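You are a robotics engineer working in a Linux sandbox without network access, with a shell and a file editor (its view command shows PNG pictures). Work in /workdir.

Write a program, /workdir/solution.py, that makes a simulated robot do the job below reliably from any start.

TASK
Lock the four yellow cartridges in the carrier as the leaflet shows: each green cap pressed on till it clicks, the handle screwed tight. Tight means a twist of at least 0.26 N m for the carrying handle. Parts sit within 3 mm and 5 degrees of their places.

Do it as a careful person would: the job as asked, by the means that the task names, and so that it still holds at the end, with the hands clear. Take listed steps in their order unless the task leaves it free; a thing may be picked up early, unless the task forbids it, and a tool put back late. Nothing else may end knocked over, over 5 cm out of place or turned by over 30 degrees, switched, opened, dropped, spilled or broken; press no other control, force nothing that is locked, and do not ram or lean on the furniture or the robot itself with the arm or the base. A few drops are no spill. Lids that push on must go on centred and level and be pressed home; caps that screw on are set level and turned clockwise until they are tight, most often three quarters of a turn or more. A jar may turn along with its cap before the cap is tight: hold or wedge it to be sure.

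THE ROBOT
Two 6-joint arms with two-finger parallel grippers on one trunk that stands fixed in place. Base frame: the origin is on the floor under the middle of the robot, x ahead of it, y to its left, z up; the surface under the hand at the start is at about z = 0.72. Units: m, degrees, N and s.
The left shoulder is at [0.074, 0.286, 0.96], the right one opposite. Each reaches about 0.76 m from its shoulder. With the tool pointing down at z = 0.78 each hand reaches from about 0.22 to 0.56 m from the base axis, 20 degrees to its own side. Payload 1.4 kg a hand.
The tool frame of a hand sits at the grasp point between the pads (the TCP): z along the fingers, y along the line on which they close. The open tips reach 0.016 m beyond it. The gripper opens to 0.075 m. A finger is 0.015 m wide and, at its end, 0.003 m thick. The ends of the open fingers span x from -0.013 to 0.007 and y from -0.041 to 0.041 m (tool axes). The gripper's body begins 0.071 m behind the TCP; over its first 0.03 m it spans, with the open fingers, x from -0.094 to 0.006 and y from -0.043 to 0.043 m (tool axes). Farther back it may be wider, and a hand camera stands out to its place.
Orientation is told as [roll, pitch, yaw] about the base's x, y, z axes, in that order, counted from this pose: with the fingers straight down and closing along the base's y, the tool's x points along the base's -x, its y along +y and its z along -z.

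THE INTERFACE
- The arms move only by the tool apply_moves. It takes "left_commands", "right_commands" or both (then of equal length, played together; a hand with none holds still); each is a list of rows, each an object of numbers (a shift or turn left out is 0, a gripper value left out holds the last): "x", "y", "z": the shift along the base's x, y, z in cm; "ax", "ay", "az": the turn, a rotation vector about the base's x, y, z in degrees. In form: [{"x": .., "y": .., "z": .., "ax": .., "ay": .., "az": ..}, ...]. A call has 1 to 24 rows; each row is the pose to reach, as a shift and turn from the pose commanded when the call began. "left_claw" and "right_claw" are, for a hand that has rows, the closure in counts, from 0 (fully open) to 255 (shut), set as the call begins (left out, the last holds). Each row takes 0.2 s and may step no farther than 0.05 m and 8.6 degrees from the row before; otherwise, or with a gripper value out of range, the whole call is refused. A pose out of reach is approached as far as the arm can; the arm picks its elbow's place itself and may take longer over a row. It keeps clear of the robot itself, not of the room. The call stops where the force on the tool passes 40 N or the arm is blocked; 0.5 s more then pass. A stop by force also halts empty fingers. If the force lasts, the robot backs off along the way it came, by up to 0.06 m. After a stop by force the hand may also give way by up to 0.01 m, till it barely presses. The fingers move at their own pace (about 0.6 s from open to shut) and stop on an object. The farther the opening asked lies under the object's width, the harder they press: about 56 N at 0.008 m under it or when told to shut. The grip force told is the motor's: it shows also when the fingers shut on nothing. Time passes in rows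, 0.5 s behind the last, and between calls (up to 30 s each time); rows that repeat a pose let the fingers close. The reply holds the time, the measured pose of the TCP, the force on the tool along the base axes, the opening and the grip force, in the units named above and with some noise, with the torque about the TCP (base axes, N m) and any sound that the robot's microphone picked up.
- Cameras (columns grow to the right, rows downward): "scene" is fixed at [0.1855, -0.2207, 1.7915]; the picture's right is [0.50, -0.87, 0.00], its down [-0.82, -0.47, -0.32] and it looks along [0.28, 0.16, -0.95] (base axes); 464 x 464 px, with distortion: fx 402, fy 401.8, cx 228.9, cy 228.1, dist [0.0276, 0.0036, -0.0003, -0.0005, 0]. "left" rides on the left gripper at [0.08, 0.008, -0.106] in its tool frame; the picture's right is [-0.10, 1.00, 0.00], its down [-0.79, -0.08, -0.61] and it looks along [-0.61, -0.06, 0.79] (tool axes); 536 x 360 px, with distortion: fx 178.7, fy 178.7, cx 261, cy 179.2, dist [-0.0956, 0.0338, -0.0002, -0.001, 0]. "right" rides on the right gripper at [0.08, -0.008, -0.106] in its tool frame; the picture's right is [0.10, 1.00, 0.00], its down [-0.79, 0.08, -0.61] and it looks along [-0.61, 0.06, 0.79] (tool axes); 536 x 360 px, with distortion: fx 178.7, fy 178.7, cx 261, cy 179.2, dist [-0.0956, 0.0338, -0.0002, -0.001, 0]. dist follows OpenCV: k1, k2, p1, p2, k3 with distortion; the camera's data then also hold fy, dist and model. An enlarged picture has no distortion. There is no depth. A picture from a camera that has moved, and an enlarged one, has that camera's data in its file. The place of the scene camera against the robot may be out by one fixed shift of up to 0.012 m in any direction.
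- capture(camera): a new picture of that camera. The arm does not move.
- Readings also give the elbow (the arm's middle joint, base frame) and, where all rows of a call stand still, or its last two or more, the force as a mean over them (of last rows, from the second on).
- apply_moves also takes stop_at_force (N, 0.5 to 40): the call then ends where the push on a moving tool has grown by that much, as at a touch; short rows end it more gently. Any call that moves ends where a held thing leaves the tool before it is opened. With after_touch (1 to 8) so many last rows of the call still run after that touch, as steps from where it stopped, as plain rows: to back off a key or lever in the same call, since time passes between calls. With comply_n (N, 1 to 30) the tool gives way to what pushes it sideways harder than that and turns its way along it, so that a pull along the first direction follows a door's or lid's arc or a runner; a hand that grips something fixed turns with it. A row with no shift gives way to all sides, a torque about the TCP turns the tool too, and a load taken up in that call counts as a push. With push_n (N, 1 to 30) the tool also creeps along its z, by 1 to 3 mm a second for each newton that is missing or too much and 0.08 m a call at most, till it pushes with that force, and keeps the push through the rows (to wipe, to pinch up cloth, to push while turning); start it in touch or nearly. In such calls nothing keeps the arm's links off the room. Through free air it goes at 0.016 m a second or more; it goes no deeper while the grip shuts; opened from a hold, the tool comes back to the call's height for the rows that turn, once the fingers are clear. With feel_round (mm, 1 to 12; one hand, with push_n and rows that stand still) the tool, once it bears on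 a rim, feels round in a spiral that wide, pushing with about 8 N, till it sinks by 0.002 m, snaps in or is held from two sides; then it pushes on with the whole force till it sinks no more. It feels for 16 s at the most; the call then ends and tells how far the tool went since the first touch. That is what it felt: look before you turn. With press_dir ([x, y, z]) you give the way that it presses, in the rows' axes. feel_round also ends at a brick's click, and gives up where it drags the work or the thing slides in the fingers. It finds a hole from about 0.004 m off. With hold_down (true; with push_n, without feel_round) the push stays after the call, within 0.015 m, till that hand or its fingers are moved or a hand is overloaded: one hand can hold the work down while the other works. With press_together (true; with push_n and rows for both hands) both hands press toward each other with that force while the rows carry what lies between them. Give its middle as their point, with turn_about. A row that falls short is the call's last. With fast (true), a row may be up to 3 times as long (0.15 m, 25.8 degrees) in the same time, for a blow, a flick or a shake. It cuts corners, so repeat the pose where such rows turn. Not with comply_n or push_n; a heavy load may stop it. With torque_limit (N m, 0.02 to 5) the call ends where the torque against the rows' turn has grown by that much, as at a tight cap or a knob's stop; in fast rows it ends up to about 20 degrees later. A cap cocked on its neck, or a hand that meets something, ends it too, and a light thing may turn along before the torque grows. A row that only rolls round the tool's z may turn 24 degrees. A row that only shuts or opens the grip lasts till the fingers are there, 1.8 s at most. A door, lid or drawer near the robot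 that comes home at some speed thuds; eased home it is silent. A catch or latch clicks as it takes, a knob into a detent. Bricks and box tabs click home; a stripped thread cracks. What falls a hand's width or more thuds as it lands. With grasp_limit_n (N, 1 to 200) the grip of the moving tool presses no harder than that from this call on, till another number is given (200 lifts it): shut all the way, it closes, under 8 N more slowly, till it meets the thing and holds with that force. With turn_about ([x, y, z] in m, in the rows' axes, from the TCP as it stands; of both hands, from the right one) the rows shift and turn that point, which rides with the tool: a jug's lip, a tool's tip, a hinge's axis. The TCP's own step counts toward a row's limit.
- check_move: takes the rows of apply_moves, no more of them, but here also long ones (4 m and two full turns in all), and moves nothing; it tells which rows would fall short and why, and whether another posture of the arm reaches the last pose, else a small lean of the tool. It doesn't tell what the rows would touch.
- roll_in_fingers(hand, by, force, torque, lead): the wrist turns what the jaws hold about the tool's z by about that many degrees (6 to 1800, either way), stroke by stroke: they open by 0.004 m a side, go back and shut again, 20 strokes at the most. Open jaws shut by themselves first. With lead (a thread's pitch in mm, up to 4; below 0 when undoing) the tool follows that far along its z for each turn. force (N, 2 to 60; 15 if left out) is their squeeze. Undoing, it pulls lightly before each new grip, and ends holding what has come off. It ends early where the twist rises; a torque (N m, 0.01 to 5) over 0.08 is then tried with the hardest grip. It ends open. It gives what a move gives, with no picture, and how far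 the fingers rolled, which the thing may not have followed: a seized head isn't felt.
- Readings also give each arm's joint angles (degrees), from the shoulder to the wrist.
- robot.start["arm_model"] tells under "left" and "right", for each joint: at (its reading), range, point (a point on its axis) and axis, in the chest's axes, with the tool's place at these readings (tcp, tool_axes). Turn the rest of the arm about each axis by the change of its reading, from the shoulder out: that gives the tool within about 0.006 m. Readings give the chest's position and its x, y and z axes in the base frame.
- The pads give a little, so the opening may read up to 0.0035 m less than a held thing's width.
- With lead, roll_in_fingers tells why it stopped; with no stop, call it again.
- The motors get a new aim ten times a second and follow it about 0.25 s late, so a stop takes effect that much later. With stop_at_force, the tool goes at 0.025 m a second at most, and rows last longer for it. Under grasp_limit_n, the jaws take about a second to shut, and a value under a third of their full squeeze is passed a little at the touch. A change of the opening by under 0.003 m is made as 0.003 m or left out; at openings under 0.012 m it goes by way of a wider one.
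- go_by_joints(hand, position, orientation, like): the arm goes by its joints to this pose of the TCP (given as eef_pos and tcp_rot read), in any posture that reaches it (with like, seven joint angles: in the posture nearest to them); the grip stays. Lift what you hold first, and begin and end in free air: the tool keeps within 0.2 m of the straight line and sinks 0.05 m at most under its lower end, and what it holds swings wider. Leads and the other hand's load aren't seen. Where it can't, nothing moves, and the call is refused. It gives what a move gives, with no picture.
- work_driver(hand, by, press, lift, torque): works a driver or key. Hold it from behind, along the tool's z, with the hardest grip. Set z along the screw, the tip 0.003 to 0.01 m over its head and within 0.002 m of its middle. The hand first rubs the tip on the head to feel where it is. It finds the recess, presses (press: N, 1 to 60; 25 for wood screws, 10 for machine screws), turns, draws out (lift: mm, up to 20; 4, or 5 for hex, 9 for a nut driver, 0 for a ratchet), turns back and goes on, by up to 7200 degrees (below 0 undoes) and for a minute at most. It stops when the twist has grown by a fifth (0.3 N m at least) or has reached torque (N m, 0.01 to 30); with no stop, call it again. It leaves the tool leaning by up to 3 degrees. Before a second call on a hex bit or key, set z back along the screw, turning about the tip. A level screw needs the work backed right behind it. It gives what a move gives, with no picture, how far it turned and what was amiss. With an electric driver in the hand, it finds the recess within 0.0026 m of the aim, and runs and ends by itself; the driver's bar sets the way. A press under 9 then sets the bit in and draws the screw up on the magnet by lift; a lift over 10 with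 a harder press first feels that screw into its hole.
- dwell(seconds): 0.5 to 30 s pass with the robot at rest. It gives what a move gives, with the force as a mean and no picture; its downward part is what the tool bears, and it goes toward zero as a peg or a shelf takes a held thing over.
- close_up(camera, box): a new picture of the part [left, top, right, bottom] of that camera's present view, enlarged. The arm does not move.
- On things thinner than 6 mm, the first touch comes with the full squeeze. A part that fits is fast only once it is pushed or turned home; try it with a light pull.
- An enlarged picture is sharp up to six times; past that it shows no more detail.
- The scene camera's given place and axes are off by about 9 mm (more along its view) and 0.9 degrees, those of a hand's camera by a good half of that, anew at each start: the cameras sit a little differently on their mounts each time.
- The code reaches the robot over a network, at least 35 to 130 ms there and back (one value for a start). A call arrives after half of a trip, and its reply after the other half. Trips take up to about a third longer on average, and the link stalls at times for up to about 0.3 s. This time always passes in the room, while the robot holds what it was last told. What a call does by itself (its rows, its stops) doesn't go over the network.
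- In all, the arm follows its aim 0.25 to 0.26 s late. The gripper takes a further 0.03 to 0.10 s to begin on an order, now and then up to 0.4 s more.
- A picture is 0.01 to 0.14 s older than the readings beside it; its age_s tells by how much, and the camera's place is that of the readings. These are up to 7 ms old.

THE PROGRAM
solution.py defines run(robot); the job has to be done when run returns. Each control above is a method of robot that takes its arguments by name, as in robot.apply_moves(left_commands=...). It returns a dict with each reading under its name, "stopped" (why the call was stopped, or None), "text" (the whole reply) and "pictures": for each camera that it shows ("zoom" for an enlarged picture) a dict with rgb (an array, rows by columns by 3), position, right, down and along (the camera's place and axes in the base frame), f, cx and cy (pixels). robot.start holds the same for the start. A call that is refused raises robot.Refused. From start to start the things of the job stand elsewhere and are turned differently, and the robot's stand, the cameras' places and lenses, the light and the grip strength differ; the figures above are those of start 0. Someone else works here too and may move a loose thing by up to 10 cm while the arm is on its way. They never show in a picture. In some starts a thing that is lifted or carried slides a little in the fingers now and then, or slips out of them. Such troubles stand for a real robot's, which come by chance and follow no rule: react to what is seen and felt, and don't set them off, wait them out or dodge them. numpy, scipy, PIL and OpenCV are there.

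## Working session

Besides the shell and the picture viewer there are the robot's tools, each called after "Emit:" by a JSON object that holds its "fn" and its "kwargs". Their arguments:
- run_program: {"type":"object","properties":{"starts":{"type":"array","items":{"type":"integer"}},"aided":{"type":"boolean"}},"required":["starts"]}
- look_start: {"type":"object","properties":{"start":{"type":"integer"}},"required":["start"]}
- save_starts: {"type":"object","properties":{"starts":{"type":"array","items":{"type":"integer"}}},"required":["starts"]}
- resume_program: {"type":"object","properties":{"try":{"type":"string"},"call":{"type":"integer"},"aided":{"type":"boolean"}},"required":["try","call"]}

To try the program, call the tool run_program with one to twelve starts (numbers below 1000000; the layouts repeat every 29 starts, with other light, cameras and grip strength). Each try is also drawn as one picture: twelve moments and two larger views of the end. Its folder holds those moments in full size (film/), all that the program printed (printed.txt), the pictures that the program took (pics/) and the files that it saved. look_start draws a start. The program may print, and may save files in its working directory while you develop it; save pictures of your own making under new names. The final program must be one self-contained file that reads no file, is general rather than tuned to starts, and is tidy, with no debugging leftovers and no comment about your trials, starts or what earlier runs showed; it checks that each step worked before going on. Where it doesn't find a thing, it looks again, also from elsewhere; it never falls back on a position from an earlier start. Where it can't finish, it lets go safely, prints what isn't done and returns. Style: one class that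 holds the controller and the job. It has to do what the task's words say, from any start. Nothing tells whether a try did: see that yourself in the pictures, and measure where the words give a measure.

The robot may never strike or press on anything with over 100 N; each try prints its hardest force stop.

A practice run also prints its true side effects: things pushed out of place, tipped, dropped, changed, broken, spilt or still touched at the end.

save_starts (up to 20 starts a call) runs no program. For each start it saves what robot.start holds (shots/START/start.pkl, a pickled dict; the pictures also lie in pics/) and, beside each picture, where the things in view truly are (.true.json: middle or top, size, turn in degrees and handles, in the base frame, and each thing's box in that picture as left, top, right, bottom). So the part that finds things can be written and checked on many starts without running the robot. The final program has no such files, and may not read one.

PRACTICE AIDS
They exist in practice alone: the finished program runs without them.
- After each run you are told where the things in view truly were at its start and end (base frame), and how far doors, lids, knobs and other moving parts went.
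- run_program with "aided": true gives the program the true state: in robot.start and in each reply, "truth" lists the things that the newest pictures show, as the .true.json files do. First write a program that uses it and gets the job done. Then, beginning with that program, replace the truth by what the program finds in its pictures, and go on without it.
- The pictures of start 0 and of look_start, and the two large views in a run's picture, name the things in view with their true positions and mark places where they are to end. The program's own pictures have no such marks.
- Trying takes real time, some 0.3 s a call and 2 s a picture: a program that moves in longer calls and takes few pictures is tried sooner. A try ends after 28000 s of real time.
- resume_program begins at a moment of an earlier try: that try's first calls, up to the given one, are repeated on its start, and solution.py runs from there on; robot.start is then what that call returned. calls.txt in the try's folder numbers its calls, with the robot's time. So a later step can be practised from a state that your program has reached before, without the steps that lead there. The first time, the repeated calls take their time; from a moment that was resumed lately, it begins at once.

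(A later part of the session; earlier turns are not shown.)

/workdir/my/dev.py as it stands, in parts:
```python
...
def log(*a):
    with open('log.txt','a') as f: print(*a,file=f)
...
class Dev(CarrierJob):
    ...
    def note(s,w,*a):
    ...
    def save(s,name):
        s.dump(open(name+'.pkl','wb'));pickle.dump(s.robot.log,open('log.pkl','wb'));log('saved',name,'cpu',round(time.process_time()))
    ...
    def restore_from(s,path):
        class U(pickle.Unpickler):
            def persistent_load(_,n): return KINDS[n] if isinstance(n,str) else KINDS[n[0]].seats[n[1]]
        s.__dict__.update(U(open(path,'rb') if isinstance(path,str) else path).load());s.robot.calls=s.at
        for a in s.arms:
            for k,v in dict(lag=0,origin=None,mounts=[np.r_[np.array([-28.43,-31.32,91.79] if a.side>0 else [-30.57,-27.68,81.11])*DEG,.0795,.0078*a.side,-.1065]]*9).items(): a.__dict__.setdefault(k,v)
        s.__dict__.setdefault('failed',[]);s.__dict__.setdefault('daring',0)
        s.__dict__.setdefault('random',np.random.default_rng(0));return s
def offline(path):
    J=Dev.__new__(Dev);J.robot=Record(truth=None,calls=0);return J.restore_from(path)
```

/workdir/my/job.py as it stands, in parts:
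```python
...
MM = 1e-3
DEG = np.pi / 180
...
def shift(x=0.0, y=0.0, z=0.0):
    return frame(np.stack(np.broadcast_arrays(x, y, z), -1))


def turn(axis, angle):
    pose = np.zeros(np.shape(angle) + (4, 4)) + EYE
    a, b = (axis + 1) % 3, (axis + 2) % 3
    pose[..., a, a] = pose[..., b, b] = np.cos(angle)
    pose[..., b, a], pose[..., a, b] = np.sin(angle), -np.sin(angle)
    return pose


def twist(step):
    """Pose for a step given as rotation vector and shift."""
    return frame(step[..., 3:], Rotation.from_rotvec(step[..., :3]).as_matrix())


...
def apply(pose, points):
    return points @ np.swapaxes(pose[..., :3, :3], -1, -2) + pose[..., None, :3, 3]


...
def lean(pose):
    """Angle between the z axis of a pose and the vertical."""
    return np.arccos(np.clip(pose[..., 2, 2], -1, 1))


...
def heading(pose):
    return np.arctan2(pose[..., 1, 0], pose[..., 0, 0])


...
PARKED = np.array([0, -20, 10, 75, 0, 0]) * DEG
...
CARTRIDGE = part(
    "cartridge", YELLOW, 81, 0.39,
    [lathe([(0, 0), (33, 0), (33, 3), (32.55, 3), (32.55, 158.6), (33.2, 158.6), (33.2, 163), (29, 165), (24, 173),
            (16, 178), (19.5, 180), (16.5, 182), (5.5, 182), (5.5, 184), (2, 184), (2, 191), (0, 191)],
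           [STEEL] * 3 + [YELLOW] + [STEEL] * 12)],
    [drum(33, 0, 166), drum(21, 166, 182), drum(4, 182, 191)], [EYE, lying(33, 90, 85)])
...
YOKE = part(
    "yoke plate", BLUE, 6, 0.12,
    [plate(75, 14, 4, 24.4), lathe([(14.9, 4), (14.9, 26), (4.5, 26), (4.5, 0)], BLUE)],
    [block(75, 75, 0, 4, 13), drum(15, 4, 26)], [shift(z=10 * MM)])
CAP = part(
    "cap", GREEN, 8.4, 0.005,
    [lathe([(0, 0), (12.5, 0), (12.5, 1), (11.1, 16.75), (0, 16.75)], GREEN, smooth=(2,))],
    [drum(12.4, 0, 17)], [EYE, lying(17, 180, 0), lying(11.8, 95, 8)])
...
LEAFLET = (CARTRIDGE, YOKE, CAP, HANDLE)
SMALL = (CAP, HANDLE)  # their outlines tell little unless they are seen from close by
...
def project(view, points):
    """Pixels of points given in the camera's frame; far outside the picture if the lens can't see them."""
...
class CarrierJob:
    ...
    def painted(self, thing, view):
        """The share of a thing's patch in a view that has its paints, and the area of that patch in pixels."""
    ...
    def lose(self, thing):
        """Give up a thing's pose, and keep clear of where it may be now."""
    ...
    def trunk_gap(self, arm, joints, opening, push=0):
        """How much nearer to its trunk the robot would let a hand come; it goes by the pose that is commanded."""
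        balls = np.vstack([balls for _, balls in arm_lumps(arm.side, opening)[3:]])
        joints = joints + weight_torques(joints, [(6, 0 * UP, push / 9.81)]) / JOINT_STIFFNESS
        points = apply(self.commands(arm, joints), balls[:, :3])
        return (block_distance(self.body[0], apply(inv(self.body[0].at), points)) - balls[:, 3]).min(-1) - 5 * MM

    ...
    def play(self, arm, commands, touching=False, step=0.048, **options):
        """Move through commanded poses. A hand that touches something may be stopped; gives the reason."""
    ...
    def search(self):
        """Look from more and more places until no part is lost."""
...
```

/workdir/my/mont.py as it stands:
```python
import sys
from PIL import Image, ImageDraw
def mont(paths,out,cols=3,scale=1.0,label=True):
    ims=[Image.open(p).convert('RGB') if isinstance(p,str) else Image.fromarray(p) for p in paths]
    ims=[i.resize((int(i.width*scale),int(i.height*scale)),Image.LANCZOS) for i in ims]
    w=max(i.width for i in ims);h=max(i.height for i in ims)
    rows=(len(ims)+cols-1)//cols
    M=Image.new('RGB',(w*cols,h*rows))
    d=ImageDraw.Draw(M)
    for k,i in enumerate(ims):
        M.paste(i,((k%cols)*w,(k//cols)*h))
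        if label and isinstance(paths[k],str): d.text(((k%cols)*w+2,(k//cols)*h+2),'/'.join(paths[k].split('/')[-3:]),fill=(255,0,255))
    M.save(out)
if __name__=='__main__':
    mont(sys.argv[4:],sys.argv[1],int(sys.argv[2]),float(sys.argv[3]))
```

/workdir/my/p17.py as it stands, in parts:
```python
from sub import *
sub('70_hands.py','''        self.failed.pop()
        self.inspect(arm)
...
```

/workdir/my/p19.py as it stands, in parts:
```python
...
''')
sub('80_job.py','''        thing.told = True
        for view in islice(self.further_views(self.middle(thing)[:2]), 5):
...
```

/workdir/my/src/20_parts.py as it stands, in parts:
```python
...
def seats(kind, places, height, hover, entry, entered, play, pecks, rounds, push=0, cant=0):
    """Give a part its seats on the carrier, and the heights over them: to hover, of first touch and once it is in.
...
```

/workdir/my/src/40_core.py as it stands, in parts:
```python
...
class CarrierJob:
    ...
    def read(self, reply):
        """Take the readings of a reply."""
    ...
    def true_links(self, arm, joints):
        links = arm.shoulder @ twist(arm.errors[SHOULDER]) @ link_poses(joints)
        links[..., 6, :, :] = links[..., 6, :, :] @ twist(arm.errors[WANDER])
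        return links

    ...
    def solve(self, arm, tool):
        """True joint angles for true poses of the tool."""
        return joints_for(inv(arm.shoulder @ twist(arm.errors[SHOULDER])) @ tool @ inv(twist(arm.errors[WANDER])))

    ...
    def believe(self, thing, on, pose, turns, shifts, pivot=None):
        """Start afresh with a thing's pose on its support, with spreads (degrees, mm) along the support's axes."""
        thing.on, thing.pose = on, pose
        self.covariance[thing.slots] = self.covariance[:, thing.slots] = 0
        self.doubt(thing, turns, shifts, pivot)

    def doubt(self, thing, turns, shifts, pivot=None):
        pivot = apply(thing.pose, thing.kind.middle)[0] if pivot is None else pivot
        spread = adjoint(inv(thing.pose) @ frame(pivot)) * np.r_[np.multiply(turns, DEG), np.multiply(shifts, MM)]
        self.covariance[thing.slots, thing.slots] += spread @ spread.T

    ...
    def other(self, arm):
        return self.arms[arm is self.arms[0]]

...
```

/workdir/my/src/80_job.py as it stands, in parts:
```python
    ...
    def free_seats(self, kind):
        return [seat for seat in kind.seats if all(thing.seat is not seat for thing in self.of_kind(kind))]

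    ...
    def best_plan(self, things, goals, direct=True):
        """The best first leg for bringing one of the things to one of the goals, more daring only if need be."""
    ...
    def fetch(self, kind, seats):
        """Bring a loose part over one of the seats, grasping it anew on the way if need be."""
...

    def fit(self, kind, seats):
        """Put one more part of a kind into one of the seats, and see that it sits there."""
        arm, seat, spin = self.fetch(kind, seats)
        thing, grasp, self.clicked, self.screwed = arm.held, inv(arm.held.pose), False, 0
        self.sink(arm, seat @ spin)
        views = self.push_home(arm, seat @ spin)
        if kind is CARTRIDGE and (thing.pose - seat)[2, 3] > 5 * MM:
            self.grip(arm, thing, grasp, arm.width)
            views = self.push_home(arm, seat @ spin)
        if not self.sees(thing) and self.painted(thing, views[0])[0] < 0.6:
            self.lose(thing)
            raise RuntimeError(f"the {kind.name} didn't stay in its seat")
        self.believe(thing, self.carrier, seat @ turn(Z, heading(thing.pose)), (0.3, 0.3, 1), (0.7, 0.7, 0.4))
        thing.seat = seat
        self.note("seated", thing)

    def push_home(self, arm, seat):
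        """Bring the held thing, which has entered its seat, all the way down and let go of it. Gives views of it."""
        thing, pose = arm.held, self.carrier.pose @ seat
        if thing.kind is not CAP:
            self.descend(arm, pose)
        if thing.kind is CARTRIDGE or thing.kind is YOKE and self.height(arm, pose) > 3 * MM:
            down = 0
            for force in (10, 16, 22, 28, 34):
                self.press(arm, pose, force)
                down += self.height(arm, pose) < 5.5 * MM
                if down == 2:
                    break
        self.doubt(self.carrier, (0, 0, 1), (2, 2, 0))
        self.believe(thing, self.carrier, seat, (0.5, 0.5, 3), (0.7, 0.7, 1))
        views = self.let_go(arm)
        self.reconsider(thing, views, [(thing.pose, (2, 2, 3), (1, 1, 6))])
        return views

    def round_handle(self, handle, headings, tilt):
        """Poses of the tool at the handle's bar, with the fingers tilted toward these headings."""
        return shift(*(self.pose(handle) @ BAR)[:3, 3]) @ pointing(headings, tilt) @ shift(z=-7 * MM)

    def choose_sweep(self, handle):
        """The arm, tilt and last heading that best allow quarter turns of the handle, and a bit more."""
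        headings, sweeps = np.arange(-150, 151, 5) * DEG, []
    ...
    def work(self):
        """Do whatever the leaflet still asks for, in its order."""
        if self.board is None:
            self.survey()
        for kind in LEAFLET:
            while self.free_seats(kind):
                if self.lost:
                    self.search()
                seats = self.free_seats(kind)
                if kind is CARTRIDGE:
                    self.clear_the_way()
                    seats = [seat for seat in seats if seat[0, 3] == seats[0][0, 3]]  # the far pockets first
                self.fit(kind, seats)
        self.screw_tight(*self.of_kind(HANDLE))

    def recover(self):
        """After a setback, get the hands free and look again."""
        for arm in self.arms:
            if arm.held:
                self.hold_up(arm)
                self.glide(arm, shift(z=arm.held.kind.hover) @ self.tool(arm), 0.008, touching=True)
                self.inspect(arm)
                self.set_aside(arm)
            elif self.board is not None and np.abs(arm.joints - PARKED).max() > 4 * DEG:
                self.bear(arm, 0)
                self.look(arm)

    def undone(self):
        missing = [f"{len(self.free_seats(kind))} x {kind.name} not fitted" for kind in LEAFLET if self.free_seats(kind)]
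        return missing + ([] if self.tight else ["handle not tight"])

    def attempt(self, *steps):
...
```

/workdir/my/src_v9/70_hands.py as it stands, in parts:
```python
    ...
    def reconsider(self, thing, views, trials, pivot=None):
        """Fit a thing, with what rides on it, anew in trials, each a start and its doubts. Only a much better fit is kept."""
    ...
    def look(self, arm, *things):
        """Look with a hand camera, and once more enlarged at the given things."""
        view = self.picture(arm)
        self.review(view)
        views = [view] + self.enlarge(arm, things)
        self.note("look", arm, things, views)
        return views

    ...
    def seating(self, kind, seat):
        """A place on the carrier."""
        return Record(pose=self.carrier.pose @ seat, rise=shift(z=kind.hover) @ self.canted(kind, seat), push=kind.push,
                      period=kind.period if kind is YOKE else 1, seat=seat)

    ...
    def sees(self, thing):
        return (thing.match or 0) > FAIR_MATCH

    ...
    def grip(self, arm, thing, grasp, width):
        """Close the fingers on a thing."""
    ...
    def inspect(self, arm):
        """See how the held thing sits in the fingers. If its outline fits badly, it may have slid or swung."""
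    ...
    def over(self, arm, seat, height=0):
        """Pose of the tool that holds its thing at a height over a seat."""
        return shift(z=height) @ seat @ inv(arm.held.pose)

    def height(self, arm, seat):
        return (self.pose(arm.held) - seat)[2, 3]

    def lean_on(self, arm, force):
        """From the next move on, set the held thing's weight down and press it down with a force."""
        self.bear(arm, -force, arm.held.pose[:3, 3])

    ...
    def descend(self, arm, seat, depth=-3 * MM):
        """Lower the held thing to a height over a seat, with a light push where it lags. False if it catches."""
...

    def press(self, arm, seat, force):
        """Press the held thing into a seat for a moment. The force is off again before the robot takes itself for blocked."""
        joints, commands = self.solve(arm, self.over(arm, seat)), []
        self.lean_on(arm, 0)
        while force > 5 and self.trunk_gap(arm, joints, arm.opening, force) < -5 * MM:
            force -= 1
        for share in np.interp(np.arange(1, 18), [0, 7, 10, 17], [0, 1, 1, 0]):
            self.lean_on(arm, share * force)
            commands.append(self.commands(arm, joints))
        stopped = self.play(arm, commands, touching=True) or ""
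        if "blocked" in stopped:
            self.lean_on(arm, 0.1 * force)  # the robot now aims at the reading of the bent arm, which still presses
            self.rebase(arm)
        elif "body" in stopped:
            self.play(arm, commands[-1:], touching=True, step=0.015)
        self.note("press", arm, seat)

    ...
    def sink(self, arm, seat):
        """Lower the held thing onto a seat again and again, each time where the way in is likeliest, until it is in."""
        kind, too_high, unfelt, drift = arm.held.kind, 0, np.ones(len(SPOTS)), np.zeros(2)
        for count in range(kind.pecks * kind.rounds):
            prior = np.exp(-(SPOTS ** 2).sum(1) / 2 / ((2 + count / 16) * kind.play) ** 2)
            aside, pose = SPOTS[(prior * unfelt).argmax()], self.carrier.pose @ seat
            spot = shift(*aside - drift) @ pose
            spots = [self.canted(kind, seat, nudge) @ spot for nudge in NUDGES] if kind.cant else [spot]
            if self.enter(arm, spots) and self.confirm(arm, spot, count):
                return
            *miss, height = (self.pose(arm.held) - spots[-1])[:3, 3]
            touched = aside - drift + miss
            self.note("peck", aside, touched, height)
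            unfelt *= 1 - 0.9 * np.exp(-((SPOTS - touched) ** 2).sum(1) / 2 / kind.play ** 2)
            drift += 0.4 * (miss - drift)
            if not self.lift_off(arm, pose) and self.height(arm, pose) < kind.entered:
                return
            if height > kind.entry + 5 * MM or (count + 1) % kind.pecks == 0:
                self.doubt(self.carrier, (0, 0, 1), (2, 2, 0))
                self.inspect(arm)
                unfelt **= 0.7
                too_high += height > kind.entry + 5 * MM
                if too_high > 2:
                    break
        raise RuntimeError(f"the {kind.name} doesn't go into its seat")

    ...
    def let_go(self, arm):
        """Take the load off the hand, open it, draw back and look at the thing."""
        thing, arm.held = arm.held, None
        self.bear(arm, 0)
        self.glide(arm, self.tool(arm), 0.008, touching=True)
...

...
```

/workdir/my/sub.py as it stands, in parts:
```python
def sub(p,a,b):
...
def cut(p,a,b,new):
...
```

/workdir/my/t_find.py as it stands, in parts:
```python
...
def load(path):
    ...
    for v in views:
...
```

```bash
cd /workdir/my; cat mo.py; ls ../runs/042_start71/o02*.jpg
```

```text
"""mo.py RUN cols scale n n n -> a.png"""
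import cv2,numpy as np,glob,sys,os
if os.path.exists('/workdir/my/a.png'): os.remove('/workdir/my/a.png')
d=glob.glob(f'/workdir/runs/{sys.argv[1]}*')[0];c=int(sys.argv[2]);k=float(sys.argv[3]);names=[int(n) for n in sys.argv[4:]]
have=[int(f[-8:-4]) for f in glob.glob(d+'/o[0-9]*.jpg')];names=[min(have,key=lambda h:abs(h-n)) for n in names]
ims=[cv2.resize(cv2.imread(f'{d}/o{n:04d}.jpg'),(int(536*k),int(360*k)),interpolation=cv2.INTER_CUBIC) for n in names]
for im,n in zip(ims,names): cv2.putText(im,str(n),(5,20),0,0.7,(0,255,255),2)
while len(ims)%c: ims.append(0*ims[0])
cv2.imwrite('/workdir/my/a.png',np.vstack([np.hstack(ims[i:i+c]) for i in range(0,len(ims),c)]))
../runs/042_start71/o0200.jpg
../runs/042_start71/o0206.jpg
../runs/042_start71/o0207.jpg
../runs/042_start71/o0209.jpg
../runs/042_start71/o0210.jpg
../runs/042_start71/o0225.jpg
../runs/042_start71/o0226.jpg
../runs/042_start71/o0228.jpg
../runs/042_start71/o0229.jpg
../runs/042_start71/o0232.jpg
../runs/042_start71/o0233.jpg
../runs/042_start71/o0247.jpg
../runs/042_start71/o0248.jpg
../runs/042_start71/o0251.jpg
../runs/042_start71/o0252.jpg
../runs/042_start71/o0255.jpg
../runs/042_start71/o0256.jpg
../runs/042_start71/o0260.jpg
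../runs/042_start71/o0261.jpg
../runs/042_start71/o0263.jpg
../runs/042_start71/o0264.jpg
../runs/042_start71/o0292.jpg
../runs/042_start71/o0293.jpg
../runs/042_start71/o0295.jpg
../runs/042_start71/o0296.jpg
```

```bash
cd /workdir/runs; for d in 03[5-9]* 04*; do grep -H -B1 -E "SETBACK.*(slipped|slid)" $d/log.txt 2>/dev/null | grep -v "^--" | cut -c1-190; done | head -60; echo; grep -h -E "SEATED cartridge" 03[5-9]*/log.txt 04*/log.txt | grep -oE "/[0-9]+ yaw" | sort | uniq -c;  grep -h -E "SEATED yoke" 03[5-9]*/log.txt 04*/log.txt | grep -oE "/[0-9]+ yaw" | sort | uniq -c
```

```text
038_start32/log.txt-   !! #189 {'stopped': 'stopped in row 6 (left hand): the held thing left the tool; the commanded pose is now the measured one'}
038_start32/log.txt:#189 t298 SETBACK the cartridge slipped out of the fingers
038_start35/log.txt-   !! #74 {'stopped': 'stopped in row 6 (left hand): the held thing left the tool; the commanded pose is now the measured one'}
038_start35/log.txt:#74 t103 SETBACK the cartridge slipped out of the fingers
040_start39/log.txt-   !! #70 {'stopped': 'stopped in row 7 (right hand): the held thing left the tool; the commanded pose is now the measured one'}
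040_start39/log.txt:#70 t112 SETBACK the cartridge slipped out of the fingers
040_start39/log.txt-   !! #403 {'stopped': 'stopped in row 6 (right hand): the held thing left the tool; the commanded pose is now the measured one'}
040_start39/log.txt:#403 t559 SETBACK the handle slipped out of the fingers
041_start43/log.txt-   !! #111 {'stopped': 'stopped in row 2 (right hand): the held thing left the tool; the commanded pose is now the measured one'}
041_start43/log.txt:#111 t170 SETBACK the cartridge slipped out of the fingers
042_start62/log.txt-   !! #327 {'heard': 'thud'}
042_start62/log.txt:#328 t457 SETBACK the cap slipped out of the fingers
042_start62/log.txt-HOOK SETBACK drop handle [ 295.5 -198.   790.4]
042_start62/log.txt:#453 t587 SETBACK the handle slipped out of the fingers
042_start63/log.txt-   !! #110 {'stopped': 'stopped in row 7 (left hand): the held thing left the tool; the commanded pose is now the measured one'}
042_start63/log.txt:#110 t180 SETBACK the cartridge slipped out of the fingers
042_start63/log.txt-   !! #127 {'left hand out of reach, approached as far as the arm can': "row 1 (row 1: the arm can't take that pose from this posture; short by 0.0 m and 5.0 degrees)"}
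042_start63/log.txt:#128 t200 SETBACK the cartridge slipped out of the fingers
042_start63/log.txt-   !! #267 {'heard': 'thud'}
042_start63/log.txt:#268 t395 SETBACK the yoke plate slipped out of the fingers
042_start65/log.txt-   !! #164 {'heard': 'thud'}
042_start65/log.txt:#165 t252 SETBACK the cartridge slipped out of the fingers
042_start65/log.txt-HOOK SETBACK drop cap [438.2 -98.5 952.4]
042_start65/log.txt:#267 t388 SETBACK the cap slipped out of the fingers
042_start66/log.txt-   !! #83 {'stopped': 'stopped in row 7 (left hand): the held thing left the tool; the commanded pose is now the measured one'}
042_start66/log.txt:#83 t128 SETBACK the cartridge slipped out of the fingers
042_start66/log.txt-   !! #405 {'heard': 'thud'}
042_start66/log.txt:#406 t546 SETBACK the cap slipped out of the fingers
042_start66/log.txt-   !! #458 {'heard': 'thud'}
042_start66/log.txt:#459 t601 SETBACK the handle slipped out of the fingers

    122 /0 yaw
     28 /1 yaw
      4 /2 yaw
      1 /5 yaw
     33 /0 yaw
      3 /1 yaw
      1 /4 yaw
```

```bash
cd /workdir/my; export OMP_NUM_THREADS=1; cat > t_park.py <<'EOF'
from dev import *
import glob
for d in sorted(glob.glob('../runs/042_*')):
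    J=offline(d+'/end.pkl');out=[]
    for a in J.arms:
        cam=J.true_links(a,PARKED)[6]@twist(np.median(a.mounts,0))
        p=apply(inv(cam)@J.carrier.pose,np.array([[0,0,.19],[0,0,0]]))
        out.append(f"{a.name} cam{cam[:3,3]*1000} along{cam[:3,2]*10} d{norm(p[0])*1000:.0f} px{project(a.view,p).round().tolist()}")
    print(d[-7:],*out)
EOF
python3 t_park.py; cat > t_press.py <<'EOF'
import re,glob,numpy as np
rows=[]
for f in sorted(glob.glob('/workdir/runs/03[5-9]*/log.txt')+glob.glob('/workdir/runs/04*/log.txt')):
    kind=None;cur=[]
    for l in open(f):
        m=re.search(r'PLAN (\w+)',l)
        if m: kind=m[1];cur=[]
        m=re.search(r'press at\[([^\]]*)\]',l)
        if m: cur.append(np.array(m[1].split(),float))
        if 'SEATED cartridge' in l and cur:
            c=np.array(cur);rows.append((np.hypot(c[:,0],c[:,1]).max(),f[14:25],len(c),c[-1].tolist(),l.strip()[-75:]))
        if 'SEATED yoke' in l and cur: print('yoke',f[14:25],len(cur),cur[-1],l.strip()[-75:])
rows.sort(reverse=True);print(len(rows))
for r in rows[:14]: print(r)
print(np.quantile([r[0] for r in rows],[.5,.75,.9]))
EOF
python3 t_press.py
```

```text
start42 left cam[ 164.9  304.4 1139.3] along[ 9.  -0.6 -4.4] d438 px[[125.0, 149.0], [149.0, 87.0]] right cam[ 154.6 -311.4 1137.8] along[ 8.9  0.6 -4.5] d474 px[[413.0, 158.0], [387.0, 96.0]]
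start62 left cam[ 163.1  300.1 1135.7] along[ 8.9 -0.6 -4.5] d467 px[[136.0, 164.0], [156.0, 104.0]] right cam[ 180.4 -316.4 1133.8] along[ 8.9  0.6 -4.5] d477 px[[405.0, 162.0], [380.0, 101.0]]
start63 left cam[ 145.6  305.4 1139.1] along[ 9.  -0.6 -4.4] d507 px[[154.0, 172.0], [169.0, 116.0]] right cam[ 160.8 -311.2 1134.8] along[ 8.9  0.6 -4.5] d516 px[[385.0, 175.0], [366.0, 118.0]]
start65 left cam[ 156.6  298.1 1135.9] along[ 8.9 -0.7 -4.4] d492 px[[118.0, 163.0], [142.0, 103.0]] right cam[ 163.2 -310.7 1137.3] along[ 9.   0.6 -4.4] d447 px[[381.0, 158.0], [361.0, 98.0]]
start66 left cam[ 158.   300.  1133.2] along[ 8.9 -0.7 -4.4] d401 px[[96.0, 129.0], [131.0, 63.0]] right cam[ 167.5 -308.9 1134.9] along[ 8.9  0.6 -4.5] d424 px[[452.0, 129.0], [410.0, 62.0]]
start67 left cam[ 149.2  306.8 1139.9] along[ 8.9 -0.6 -4.5] d443 px[[123.0, 151.0], [147.0, 89.0]] right cam[ 177.7 -311.7 1133.9] along[ 8.9  0.5 -4.5] d450 px[[429.0, 147.0], [397.0, 83.0]]
start71 left cam[ 162.4  302.4 1140.2] along[ 8.9 -0.6 -4.4] d438 px[[125.0, 149.0], [149.0, 87.0]] right cam[ 149.7 -312.6 1138.5] along[ 8.9  0.6 -4.5] d474 px[[412.0, 158.0], [386.0, 97.0]]
start72 left cam[ 165.6  295.8 1134.7] along[ 8.9 -0.6 -4.4] d478 px[[41.0, 135.0], [88.0, 69.0]] right cam[ 152.8 -315.6 1137.8] along[ 8.9  0.6 -4.5] d371 px[[388.0, 131.0], [362.0, 66.0]]
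yoke 040_start38 2 [-2.1 -1.   0.9] ATED yoke plate err[-0.2  1.1 -0. ] true[  0.  -1. 180.] tilt 0.2/0 yaw 1.0
yoke 042_start71 5 [ 2.6 -1.5  8.8] ED yoke plate err[ 0.   0.1 -8. ] true[  0.   0. 188.] tilt 0.1/4 yaw -88.0
155
(np.float64(21.060151946270473), '042_start71', 8, [8.2, 5.3, 8.6], ' cartridge err[-5.9 -5.1 -3.1] true[-34.  -35.   10.5] tilt 0.1/5 yaw 103.0')
(np.float64(11.18659912573969), '035_start13', 3, [5.9, 6.3, 4.2], 'D cartridge err[-1.2  0.1 -1. ] true[-39.  -40.    8.5] tilt 0.1/0 yaw 82.0')
(np.float64(8.091971329657564), '041_start41', 3, [4.4, -5.1, 2.6], 'cartridge err[-1.6  2.4 -2.2] true[-38.   38.    9.5] tilt 0.1/2 yaw -145.0')
(np.float64(8.065358020571685), '039_start31', 3, [-1.9, 5.6, 2.2], 'D cartridge err[-0.2  0.8 -1.1] true[ 40.  -41.    8.5] tilt 0.1/1 yaw 33.0')
(np.float64(7.516648189186454), '039_start36', 2, [7.5, -0.5, 4.1], ' cartridge err[-1.9 -0.1 -1. ] true[-38.  -40.    8.5] tilt 0.1/1 yaw -76.0')
(np.float64(7.302739212103908), '041_start73', 2, [-0.1, 2.0, 3.2], 'TED cartridge err[ 0.8 -2.8 -1.1] true[39.  43.   8.5] tilt 0.1/2 yaw 129.0')
(np.float64(7.2034713853808015), '041_start61', 3, [1.8, -2.4, 1.2], 'D cartridge err[ 0.1  2.1 -1.1] true[-40.   38.    8.5] tilt 0.0/1 yaw 78.0')
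(np.float64(6.789698078707183), '042_start42', 2, [4.9, 4.7, 3.6], 'D cartridge err[ 0.1 -0.1 -0. ] true[-40.  -40.    7.5] tilt 0.2/0 yaw 87.0')
(np.float64(6.664082832618454), '038_start29', 2, [-2.9, 6.0, 3.6], ' cartridge err[-1.   1.  -1.1] true[ 41.  -41.    8.5] tilt 0.0/1 yaw 123.0')
(np.float64(6.576473218982953), '039_start31', 3, [-0.4, 3.4, -4.5], ' cartridge err[ 0.2 -1.2 -0. ] true[-40.  -39.    7.5] tilt 0.1/0 yaw -61.0')
(np.float64(6.168468205316454), '041_start31', 3, [-1.8, 5.9, 1.8], 'D cartridge err[-0.1 -0.1 -1.1] true[ 40.  -40.    8.5] tilt 0.0/0 yaw 37.0')
(np.float64(6.082762530298219), '035_start0/', 2, [1.0, 6.0, 3.3], ' cartridge err[-1.1  0.9 -0. ] true[ 41.  -41.    7.5] tilt 0.1/0 yaw 124.0')
(np.float64(5.692099788303083), '040_start47', 2, [-3.9, -0.8, 1.2], ' cartridge err[ 0.9  1.1 -0.9] true[-41.  -41.    8.5] tilt 0.2/1 yaw -62.0')
(np.float64(5.458937625582473), '040_start46', 2, [0.8, 5.4, 1.7], 'D cartridge err[-0.4 -0.6 -1.1] true[-40.  -39.    8.5] tilt 0.1/1 yaw 57.0')
[2.2627417  3.41466291 5.16839035]
```

```bash
cd /workdir/runs; python3 - <<'EOF'
import pickle,glob,numpy as np
np.set_printoptions(precision=0,suppress=True,linewidth=220)
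for f in sorted(glob.glob('0[2-4]*/log.pkl')):
    try: L=pickle.load(open(f,'rb'))
    except Exception as e: continue
    for i,(n,k,o) in enumerate(L):
        if 'left the tool' in (o.get('stopped') or ''):
            h='left' if 'left_commands' in k else 'right'
            j=max(j for j in range(i) if L[j][1].get(h+'_claw')==255)
            print(f[:11],i+1,'rows',len(k[h+'_commands']),o['stopped'][:17],'since grip',i-j,'calls',round(o['time']-L[j][2]['time'],1),'s; moved',(np.array(o[h+'_eef_pos'])-L[j][2][h+'_eef_pos'])*1000,'w',L[j][2][h+'_width'],o.get('heard'))
EOF
```

```text
025_start7/ 471 rows 6 stopped in row 6  since grip 1 calls 2.7 s; moved [17.  2. 60.] w 0.0659 None
038_start32 189 rows 6 stopped in row 6  since grip 1 calls 2.5 s; moved [ 4. -0. 48.] w 0.0665 None
038_start35 74 rows 6 stopped in row 6  since grip 1 calls 1.8 s; moved [15. -4. 56.] w 0.0657 None
040_start39 70 rows 7 stopped in row 7  since grip 1 calls 2.3 s; moved [ 9. 11. 68.] w 0.0663 None
040_start39 403 rows 24 stopped in row 6  since grip 4 calls 4.5 s; moved [ 27. -29. 113.] w 0.057 None
041_start43 111 rows 2 stopped in row 2  since grip 4 calls 4.9 s; moved [15. 15. 97.] w 0.066 None
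042_start63 110 rows 7 stopped in row 7  since grip 1 calls 2.5 s; moved [18. -1. 56.] w 0.0663 None
042_start66 83 rows 7 stopped in row 7  since grip 1 calls 2.4 s; moved [17.  3. 57.] w 0.0659 None
```

```bash
cd /workdir/my; cp -r src src_v10; cat > p20.py <<'EOF'
from sub import *
cut('70_hands.py','''    def press(self, arm, seat, force):''','''        stopped = self.play(arm, commands, touching=True) or ""''','''    def press(self, arm, seat, force, pull=np.zeros(2)):
        """Press the held thing into a seat, perhaps pulling it aside, but so briefly that the arm doesn't count as blocked."""
        tool, commands = self.over(arm, seat), []
        self.lean_on(arm, 0)
        while force > 5 and self.trunk_gap(arm, self.solve(arm, shift(*pull) @ tool), arm.opening, force) < -5 * MM:
            force -= 1
        for share in np.interp(np.arange(1, 18), [0, 7, 10, 17], [0, 1, 1, 0]):
            self.lean_on(arm, share * force)
            commands.append(self.commands(arm, self.solve(arm, shift(*share * pull) @ tool)))
''')
sub('70_hands.py','''        for count in range(kind.pecks * kind.rounds):
            prior =''','''        self.look(self.other(arm), arm.held)  # from the side it shows what the hand's own camera judges least well
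        for count in range(kind.pecks * kind.rounds):
            prior =''')
sub('70_hands.py','''                self.inspect(arm)
                unfelt **= 0.7''','''                self.inspect(arm)
                self.look(self.other(arm), arm.held)
                unfelt **= 0.7''')
cut('80_job.py','''    def fit(self, kind, seats):''','''    def round_handle(''','''    def fit(self, kind, seats):
        """Put one more part of a kind into one of the seats."""
        arm, seat, spin = self.fetch(kind, seats)
        self.clicked, self.screwed = False, 0
        self.sink(arm, seat @ spin)
        self.push_home(arm, self.carrier.pose @ seat @ spin)
        self.leave_seated(arm, seat, spin)

    def refit_askew(self, thing):
        """Grasp anew a thing that leans in its seat or stands too high there, and push it home."""
        seat, spin = thing.seat, turn(Z, heading(thing.pose))
        plan = self.best_plan([thing], [self.seating(thing.kind, seat)])
        if not plan:
            raise RuntimeError(f"the {thing.kind.name} can't be grasped in its seat")
        self.grip(plan.arm, thing, plan.grasp, plan.width)
        self.push_home(plan.arm, self.carrier.pose @ seat @ spin)
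        self.leave_seated(plan.arm, seat, spin)

    def push_home(self, arm, seat):
        """Bring the held thing, which has entered its seat, all the way down. If it leans, it is pulled upright."""
        kind, pull, down = arm.held.kind, np.zeros(2), 0
        if kind is not CAP:
            self.descend(arm, seat)
        if kind is CARTRIDGE or kind is YOKE and self.height(arm, seat) > 3 * MM:
            for force in (10, 16, 22, 28, 34, 34, 34):
                self.press(arm, seat, force, pull)
                *miss, height = (self.tool(arm) - self.over(arm, seat))[:3, 3]
                pull = np.clip(pull - miss, -0.03, 0.03)
                down += height < 5.5 * MM
                if down >= 2 and norm(miss) < 4 * MM:
                    break

    def leave_seated(self, arm, seat, spin):
        """Let go of the held thing in its seat, and see from two sides that it sits there."""
        thing = arm.held
        tilt, rise = (0.5, 1) if thing.kind in SMALL else (2, 4)
        self.doubt(self.carrier, (0, 0, 1), (2, 2, 0))
        self.believe(thing, self.carrier, seat @ spin, (tilt, tilt, 3), (0.7, 0.7, rise), seat[:3, 3])
        views = self.let_go(arm)
        self.reconsider(thing, views, [(thing.pose, (4, 4, 3), (1, 1, 6))], seat[:3, 3])
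        if not self.sees(thing) and self.painted(thing, views[0])[0] < 0.6:
            self.lose(thing)
            raise RuntimeError(f"the {thing.kind.name} didn't stay in its seat")
        thing.seat = seat
        if thing.kind not in SMALL:
            self.look(self.other(arm), thing)
        if self.askew(thing):
            raise RuntimeError(f"the {thing.kind.name} doesn't sit right")
        self.believe(thing, self.carrier, seat @ turn(Z, heading(thing.pose)), (0.3, 0.3, 1), (0.7, 0.7, 0.4))
        self.note("seated", thing)

    def askew(self, thing):
        return (thing.seat is not None and thing.on is self.carrier and thing.kind not in SMALL
                and ((thing.pose - thing.seat)[2, 3] > 4.5 * MM or lean(thing.pose) > 2.8 * DEG))

''')
sub('80_job.py','''        for kind in LEAFLET:
            while self.free_seats(kind):''','''        for thing in list(filter(self.askew, self.things)):
            self.refit_askew(thing)
        for kind in LEAFLET:
            while self.free_seats(kind):''')
sub('80_job.py','''        return missing + ([] if''','''        missing += [f"a {thing.kind.name} sits askew" for thing in filter(self.askew, self.things)]
        return missing + ([] if''')
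EOF
python3 p20.py && python3 build.py; cat > ../solution.py <<'EOF'
import sys; sys.path.insert(0,'/workdir/my')
from dev import *
import io
def run(robot):
    J=Dev(robot)
    dump,name,idx,sh,tr=pickle.load(open('/workdir/runs/042_start71/look0226.pkl','rb'))
    J.restore_from(io.BytesIO(dump));J.read(robot.start)
    arm=J.arms[1];thing=J.things[idx[0]]
    seat=min(CARTRIDGE.seats,key=lambda s:norm((s-thing.pose)[:3,3]));spin=turn(Z,heading(thing.pose))
    arm.held=thing
    orig=J.let_go
    def lg(a):
        a.held=None;J.let_go=orig;return J.look(a,thing)
    J.let_go=lg
    try:
        if not J.attempt(lambda:J.leave_seated(arm,seat,spin)):
            for k in range(3):
                if J.attempt(J.recover,lambda:J.refit_askew(thing)): break
        J.fit(YOKE,J.free_seats(YOKE))
        for k in range(4): J.fit(CAP,J.free_seats(CAP))
    finally: J.save('end')
EOF
sed -n 222,226p ../runs/042_start71/calls.txt | cut -c1-150
```

```text
2071 lines
222 333.9 s apply_moves
223 334.9 s apply_moves
224 337.1 s apply_moves
225 337.2 s capture
226 337.4 s close_up
```

Emit:
{"fn": "resume_program", "kwargs": {"try": "042_start71", "call": 224, "aided": true}}

```text
start 71: the program ran to its end; ended at 640 s after 257 calls; force stops 0; side effects: none; picture: runs/043_start71/film.png
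truly, at the start (base frame, m): yellow gas cartridge middle [0.447, 0.19, 0.83], turned -62.0 degrees; yellow gas cartridge middle [0.345, 0.293, 0.83], turned 109.0 degrees; yellow gas cartridge middle [0.295, 0.185, 0.83], turned 118.0 degrees; yellow gas cartridge middle [0.37, 0.412, 0.83], turned -50.0 degrees; yoke plate middle [0.435, -0.315, 0.76], turned -90.0 degrees; carrying handle middle [0.567, -0.03, 0.739], turned 86.0 degrees; green stem cap middle [0.334, -0.098, 0.744], turned 48.0 degrees; green stem cap middle [0.532, -0.205, 0.744], turned -12.0 degrees; green stem cap middle [0.545, 0.091, 0.744], turned 25.0 degrees; green stem cap middle [0.421, -0.141, 0.744], turned 29.0 degrees; carrier base middle [0.405, 0.02, 0.843], turned -90.0 degrees; cartridge board middle [0.385, 0.02, 0.733], turned -90.0 degrees
truly, at the end (base frame, m): yellow gas cartridge middle [0.445, -0.021, 0.838], turned -17.0 degrees; yellow gas cartridge middle [0.366, 0.06, 0.838], turned 84.0 degrees; yellow gas cartridge middle [0.366, -0.02, 0.839], turned 102.0 degrees; yellow gas cartridge middle [0.446, 0.06, 0.838], turned -153.0 degrees; yoke plate middle [0.406, 0.02, 0.928], turned -90.0 degrees; carrying handle middle [0.282, -0.203, 0.748], turned 176.0 degrees; green stem cap middle [0.446, 0.06, 0.933], turned 39.0 degrees; green stem cap middle [0.445, -0.021, 0.933], turned 18.0 degrees; green stem cap middle [0.366, 0.06, 0.933], turned 63.0 degrees; green stem cap middle [0.366, -0.02, 0.933], turned 47.0 degrees; carrier base middle [0.405, 0.02, 0.843], turned -90.0 degrees; cartridge board middle [0.385, 0.02, 0.733], turned -90.0 degrees; carrier leaflet middle [0.768, -0.132, 0.853], turned -91.0 degrees
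Setback: the cartridge doesn't sit right
Setback: the cartridge doesn't sit right
```

```bash
cd /workdir/my; grep -vE "ENDS|sink at|sunk at|at grasp|snap" ../runs/043_start71/log.txt | cut -c1-200 | head -90
```

```text
  #226 t337 look cartridge m0.97 p0.95 err[-2.3 -2.9  3.4] true[-34.  -35.   10.5] tilt 2.6/5 yaw 103.0
  #228 t337 look cartridge m0.90 p0.89 err[-0.  -0.6  0.5] true[-34.  -35.   10.5] tilt 4.8/5 yaw 103.0
#228 t337 SETBACK the cartridge doesn't sit right
  #229 t337 look
  #232 t350 look cartridge m0.86 p0.90 err[ 0.1 -0.5  0.4] true[-34.  -35.   10.5] tilt 4.9/5 yaw 103.0
  #239 t356 look cartridge m0.74 p0.85 err[ 0.1 -0.6  0.4] true[-34.  -35.   10.5] tilt 4.9/5 yaw 103.0
   #247 t372 press at[2.3 1.7 2.8] lean[0.5 0.4] F[2.2 1.8 4. ]
   #248 t377 press at[2.  1.9 2.8] lean[0.5 0.4] F[1.5 1.2 1.6]
  #253 t381 look cartridge m0.91 p0.89 err[-1.6 -1.   0.1] true[-36.  -38.    9.5] tilt 1.6/3 yaw 103.0
  #255 t381 look cartridge m0.91 p0.89 err[-0.3  0.   0.9] true[-36.  -38.    9.5] tilt 2.9/3 yaw 103.0
#255 t381 SETBACK the cartridge doesn't sit right
  #256 t381 look
  #259 t386 look cartridge m0.98 p0.95 err[-0.2 -0.2  0.9] true[-36.  -38.    9.5] tilt 2.9/3 yaw 103.0
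  #264 t390 look cartridge m0.93 p0.94 err[-0.2 -0.3  0.8] true[-36.  -38.    9.5] tilt 2.9/3 yaw 103.0
   #272 t405 press at[5.2 4.6 2.6] lean[-1.3 -0.4] F[2.9 2.  0. ]
   #273 t409 press at[3.2 3.  2.1] lean[-0.8 -0.1] F[-2.4 -3.6  0.4]
  #278 t413 look cartridge m0.97 p0.94 err[0.1 0.5 0.5] true[-39.  -39.    8.5] tilt 1.4/1 yaw 102.0
  #280 t413 look cartridge m0.91 p0.90 err[-0.   0.   0.9] true[-39.  -39.    8.5] tilt 1.2/1 yaw 102.0
#280 t413 SEATED cartridge err[-1.  -1.  -1.1] true[-39.  -39.    8.5] tilt 0.1/1 yaw 102.0
saved at0280 cpu 17
#280 t413 PLAN yoke plate at[ 446.2 -319.1  754. ] right cost 1.1 w30 tilt 35 -> seat[415.9  16.2 915.1] lean 0
  #284 t419 look yoke plate m0.99 p0.98 err[-1.1 -0.8  0.8] true[  30. -335.   12.] tilt 0.3/0 yaw -90.0
  #289 t423 look yoke plate m0.99 p0.98 err[-0.6 -0.4  0.8] true[  30. -335.   12.] tilt 0.2/0 yaw -90.0
  #298 t431 look yoke plate m0.96 p0.97 err[-0.5 -0.8  0.3] true[  28. -335.   51.] tilt 0.2/0 yaw -90.0 hand[ 9.4  0.1 21.5]
  #301 t435 look yoke plate m0.94 p0.98 err[-1.  -0.2  0.4] true[ -1.  -2. 235.] tilt 0.9/1 yaw -90.0 hand[ 9.4  0.1 21.6]
  #303 t435 look yoke plate m0.94 p0.96 err[-0.  -0.2 -0.1] true[ -1.  -1. 235.] tilt 1.0/1 yaw -90.0
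  #318 t452 look yoke plate m0.84 p0.97 err[-1.1 -0.1  0.3] true[  1.   0. 180.] tilt 0.3/0 yaw -90.0
  #320 t452 look yoke plate m0.82 p0.97 err[-0.6  0.4 -0.2] true[  1.   0. 180.] tilt 0.5/0 yaw -90.0
#320 t452 SEATED yoke plate err[-1.   0.1 -0. ] true[  1.   0. 180.] tilt 0.1/0 yaw -90.0
saved at0320 cpu 22
#320 t452 PLAN cap at[ 432.  -144.7  743.2] right cost 2.0 w23 tilt 20 -> seat[375.8 -23.3 924.2] lean 0
  #323 t462 look cap m1.00 p0.93 err[ 0.2 -0.3 -0.3] true[  16. -161.    0.] tilt 0.0/0 yaw 29.0
  #327 t465 look cap m0.98 p0.93 err[ 0.4 -0.4 -0.3] true[  16. -161.    0.] tilt 0.0/0 yaw 29.0
  #335 t472 look cap m1.00 p0.96 err[ 0.7  0.3 -0.5] true[  11. -164.   34.] tilt 1.9/1 yaw 30.0 hand[ 4.7 -0.1 22.3]
  #338 t476 look cap m0.95 p0.99 err[-0.1 -0.1 -0.1] true[-44. -43. 221.] tilt 0.6/1 yaw 45.0 hand[ 5.  -0.  22.1]
  #340 t476 look cap m1.00 p0.95 err[ 0.5  0.4 -0.4] true[-44. -43. 221.] tilt 0.3/1 yaw 45.0
   #352 t492 press at[-0.5  0.2  0.2] lean[0.2 0. ] F[-1.2 -1.2 -0.8]
  #352 t492 PECK aim[0. 0.] touched[-0.5  0.2] h0.2
   #360 t504 press at[0.4 1.1 0.1] lean[ 0.1 -0.5] F[-0.4  0.1 -1.6]
  #365 t507 look cap m0.71 p1.00 err[-0.6 -0.6  1. ] true[-39. -39. 189.] tilt 0.5/0 yaw 47.0
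#365 t507 SEATED cap err[-1.  -0.9  0.1] true[-39. -39. 189.] tilt 0.1/0 yaw 47.0
saved at0365 cpu 32
#365 t507 PLAN cap at[555.5  87.6 742.7] left cost 2.2 w23 tilt 25 -> seat[375.4  56.  924.1] lean 0
  #370 t519 look cap m1.00 p0.97 err[-0.3  0.3 -0.8] true[140.  71.   0.] tilt 0.1/0 yaw 25.0
  #375 t523 look cap m1.00 p0.97 err[-0.1  0.2 -0.8] true[140.  71.   0.] tilt 0.1/0 yaw 25.0
  #384 t531 look cap m1.00 p0.99 err[-0.  1. -1.] true[137.  71.  34.] tilt 0.3/1 yaw 26.0 hand[ 4.1  0.4 20.9]
  #387 t536 look cap m0.59 p0.99 err[ 0.5 -0.2 -0.3] true[-39.  44. 215.] tilt 0.7/1 yaw 61.0 hand[ 4.1  0.5 20.4]
  #389 t536 look cap m0.95 p0.99 err[-0.7  0.2  0.3] true[-39.  44. 215.] tilt 0.8/1 yaw 61.0
   #402 t553 press at[ 0.3  0.6 -0.2] lean[-0.1  0.3] F[-3.7  3.3 -0.9]
  #407 t556 look cap m0.65 p1.00 err[-1.3  0.2 -0. ] true[-39.  40. 189.] tilt 0.0/0 yaw 63.0
#407 t556 SEATED cap err[-1.1  0.1 -0.1] true[-39.  40. 189.] tilt 0.1/0 yaw 63.0
saved at0407 cpu 40
#407 t556 PLAN cap at[ 543.1 -208.6  743.4] right cost 2.2 w23 tilt 25 -> seat[455.3 -22.9 924.2] lean 0
  #412 t565 look cap m0.98 p0.95 err[ 0.7  0.6 -0.2] true[ 127. -225.    0.] tilt 0.0/0 yaw -12.0
  #415 t567 look cap m0.98 p0.92 err[ 0.6 -0.  -0.2] true[ 127. -225.    0.] tilt 0.0/0 yaw -12.0
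  #424 t575 look cap m1.00 p0.93 err[ 0.6 -0.6 -0.5] true[ 126. -226.   35.] tilt 1.1/1 yaw -12.0 hand[ 5.4  0.2 21.6]
  #427 t578 look cap m1.00 p0.96 err[-0.3  1.3  0.7] true[ 39. -42. 220.] tilt 0.2/2 yaw 18.0 hand[ 5.6  0.2 21.4]
  #429 t578 look cap m0.94 p0.92 err[0.1 0.6 0.5] true[ 39. -41. 220.] tilt 0.1/2 yaw 18.0
   #440 t594 press at[ 1.2 -1.5 -0.2] lean[0.1 0.2] F[-10.2  -5.7  -3.5]
  #445 t597 look cap m0.87 p1.00 err[-0.1  1.2 -0.2] true[ 40. -41. 189.] tilt 0.3/0 yaw 18.0
#445 t597 SEATED cap err[0.  1.2 0.1] true[ 40. -41. 189.] tilt 0.1/0 yaw 18.0
saved at0445 cpu 46
#445 t597 PLAN cap at[ 344.8 -101.7  743.4] left cost 2.5 w23 tilt 20 -> seat[456.6  55.6 924. ] lean 0
  #450 t607 look cap m0.98 p0.94 err[ 0.   0.1 -0.1] true[ -71. -118.    0.] tilt 0.1/0 yaw 48.0
  #454 t610 look cap m1.00 p0.94 err[ 0.   0.2 -0.1] true[ -71. -118.    0.] tilt 0.1/0 yaw 48.0
  #460 t615 look cap m1.00 p0.96 err[0.6 0.2 0.1] true[ -71. -120.   34.] tilt 0.4/0 yaw 48.0 hand[ 4.6  0.3 23. ]
  #463 t620 look cap m0.93 p0.96 err[ 0.2  1.  -0.3] true[ 38.  37. 217.] tilt 0.7/1 yaw 38.0 hand[ 4.8  0.3 22.8]
  #465 t620 look cap m1.00 p0.76 err[ 0.1  1.3 -0.2] true[ 38.  37. 217.] tilt 0.7/1 yaw 38.0
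   #476 t636 press at[ 0.7  1.1 -0.6] lean[-0.3  0.3] F[-8.6  4.4 -3. ]
  #481 t639 look cap m0.86 p1.00 err[-0.9  0.7 -0.1] true[ 41.  40. 189.] tilt 0.2/0 yaw 39.0
#481 t639 SEATED cap err[-1.   0.2 -0.1] true[ 41.  40. 189.] tilt 0.1/0 yaw 39.0
saved at0481 cpu 52
saved end cpu 52
```

```bash
cd /workdir/my; python3 mo.py 043_start71 2 1.3 228 340 389 465
```

```text
(no output)
```

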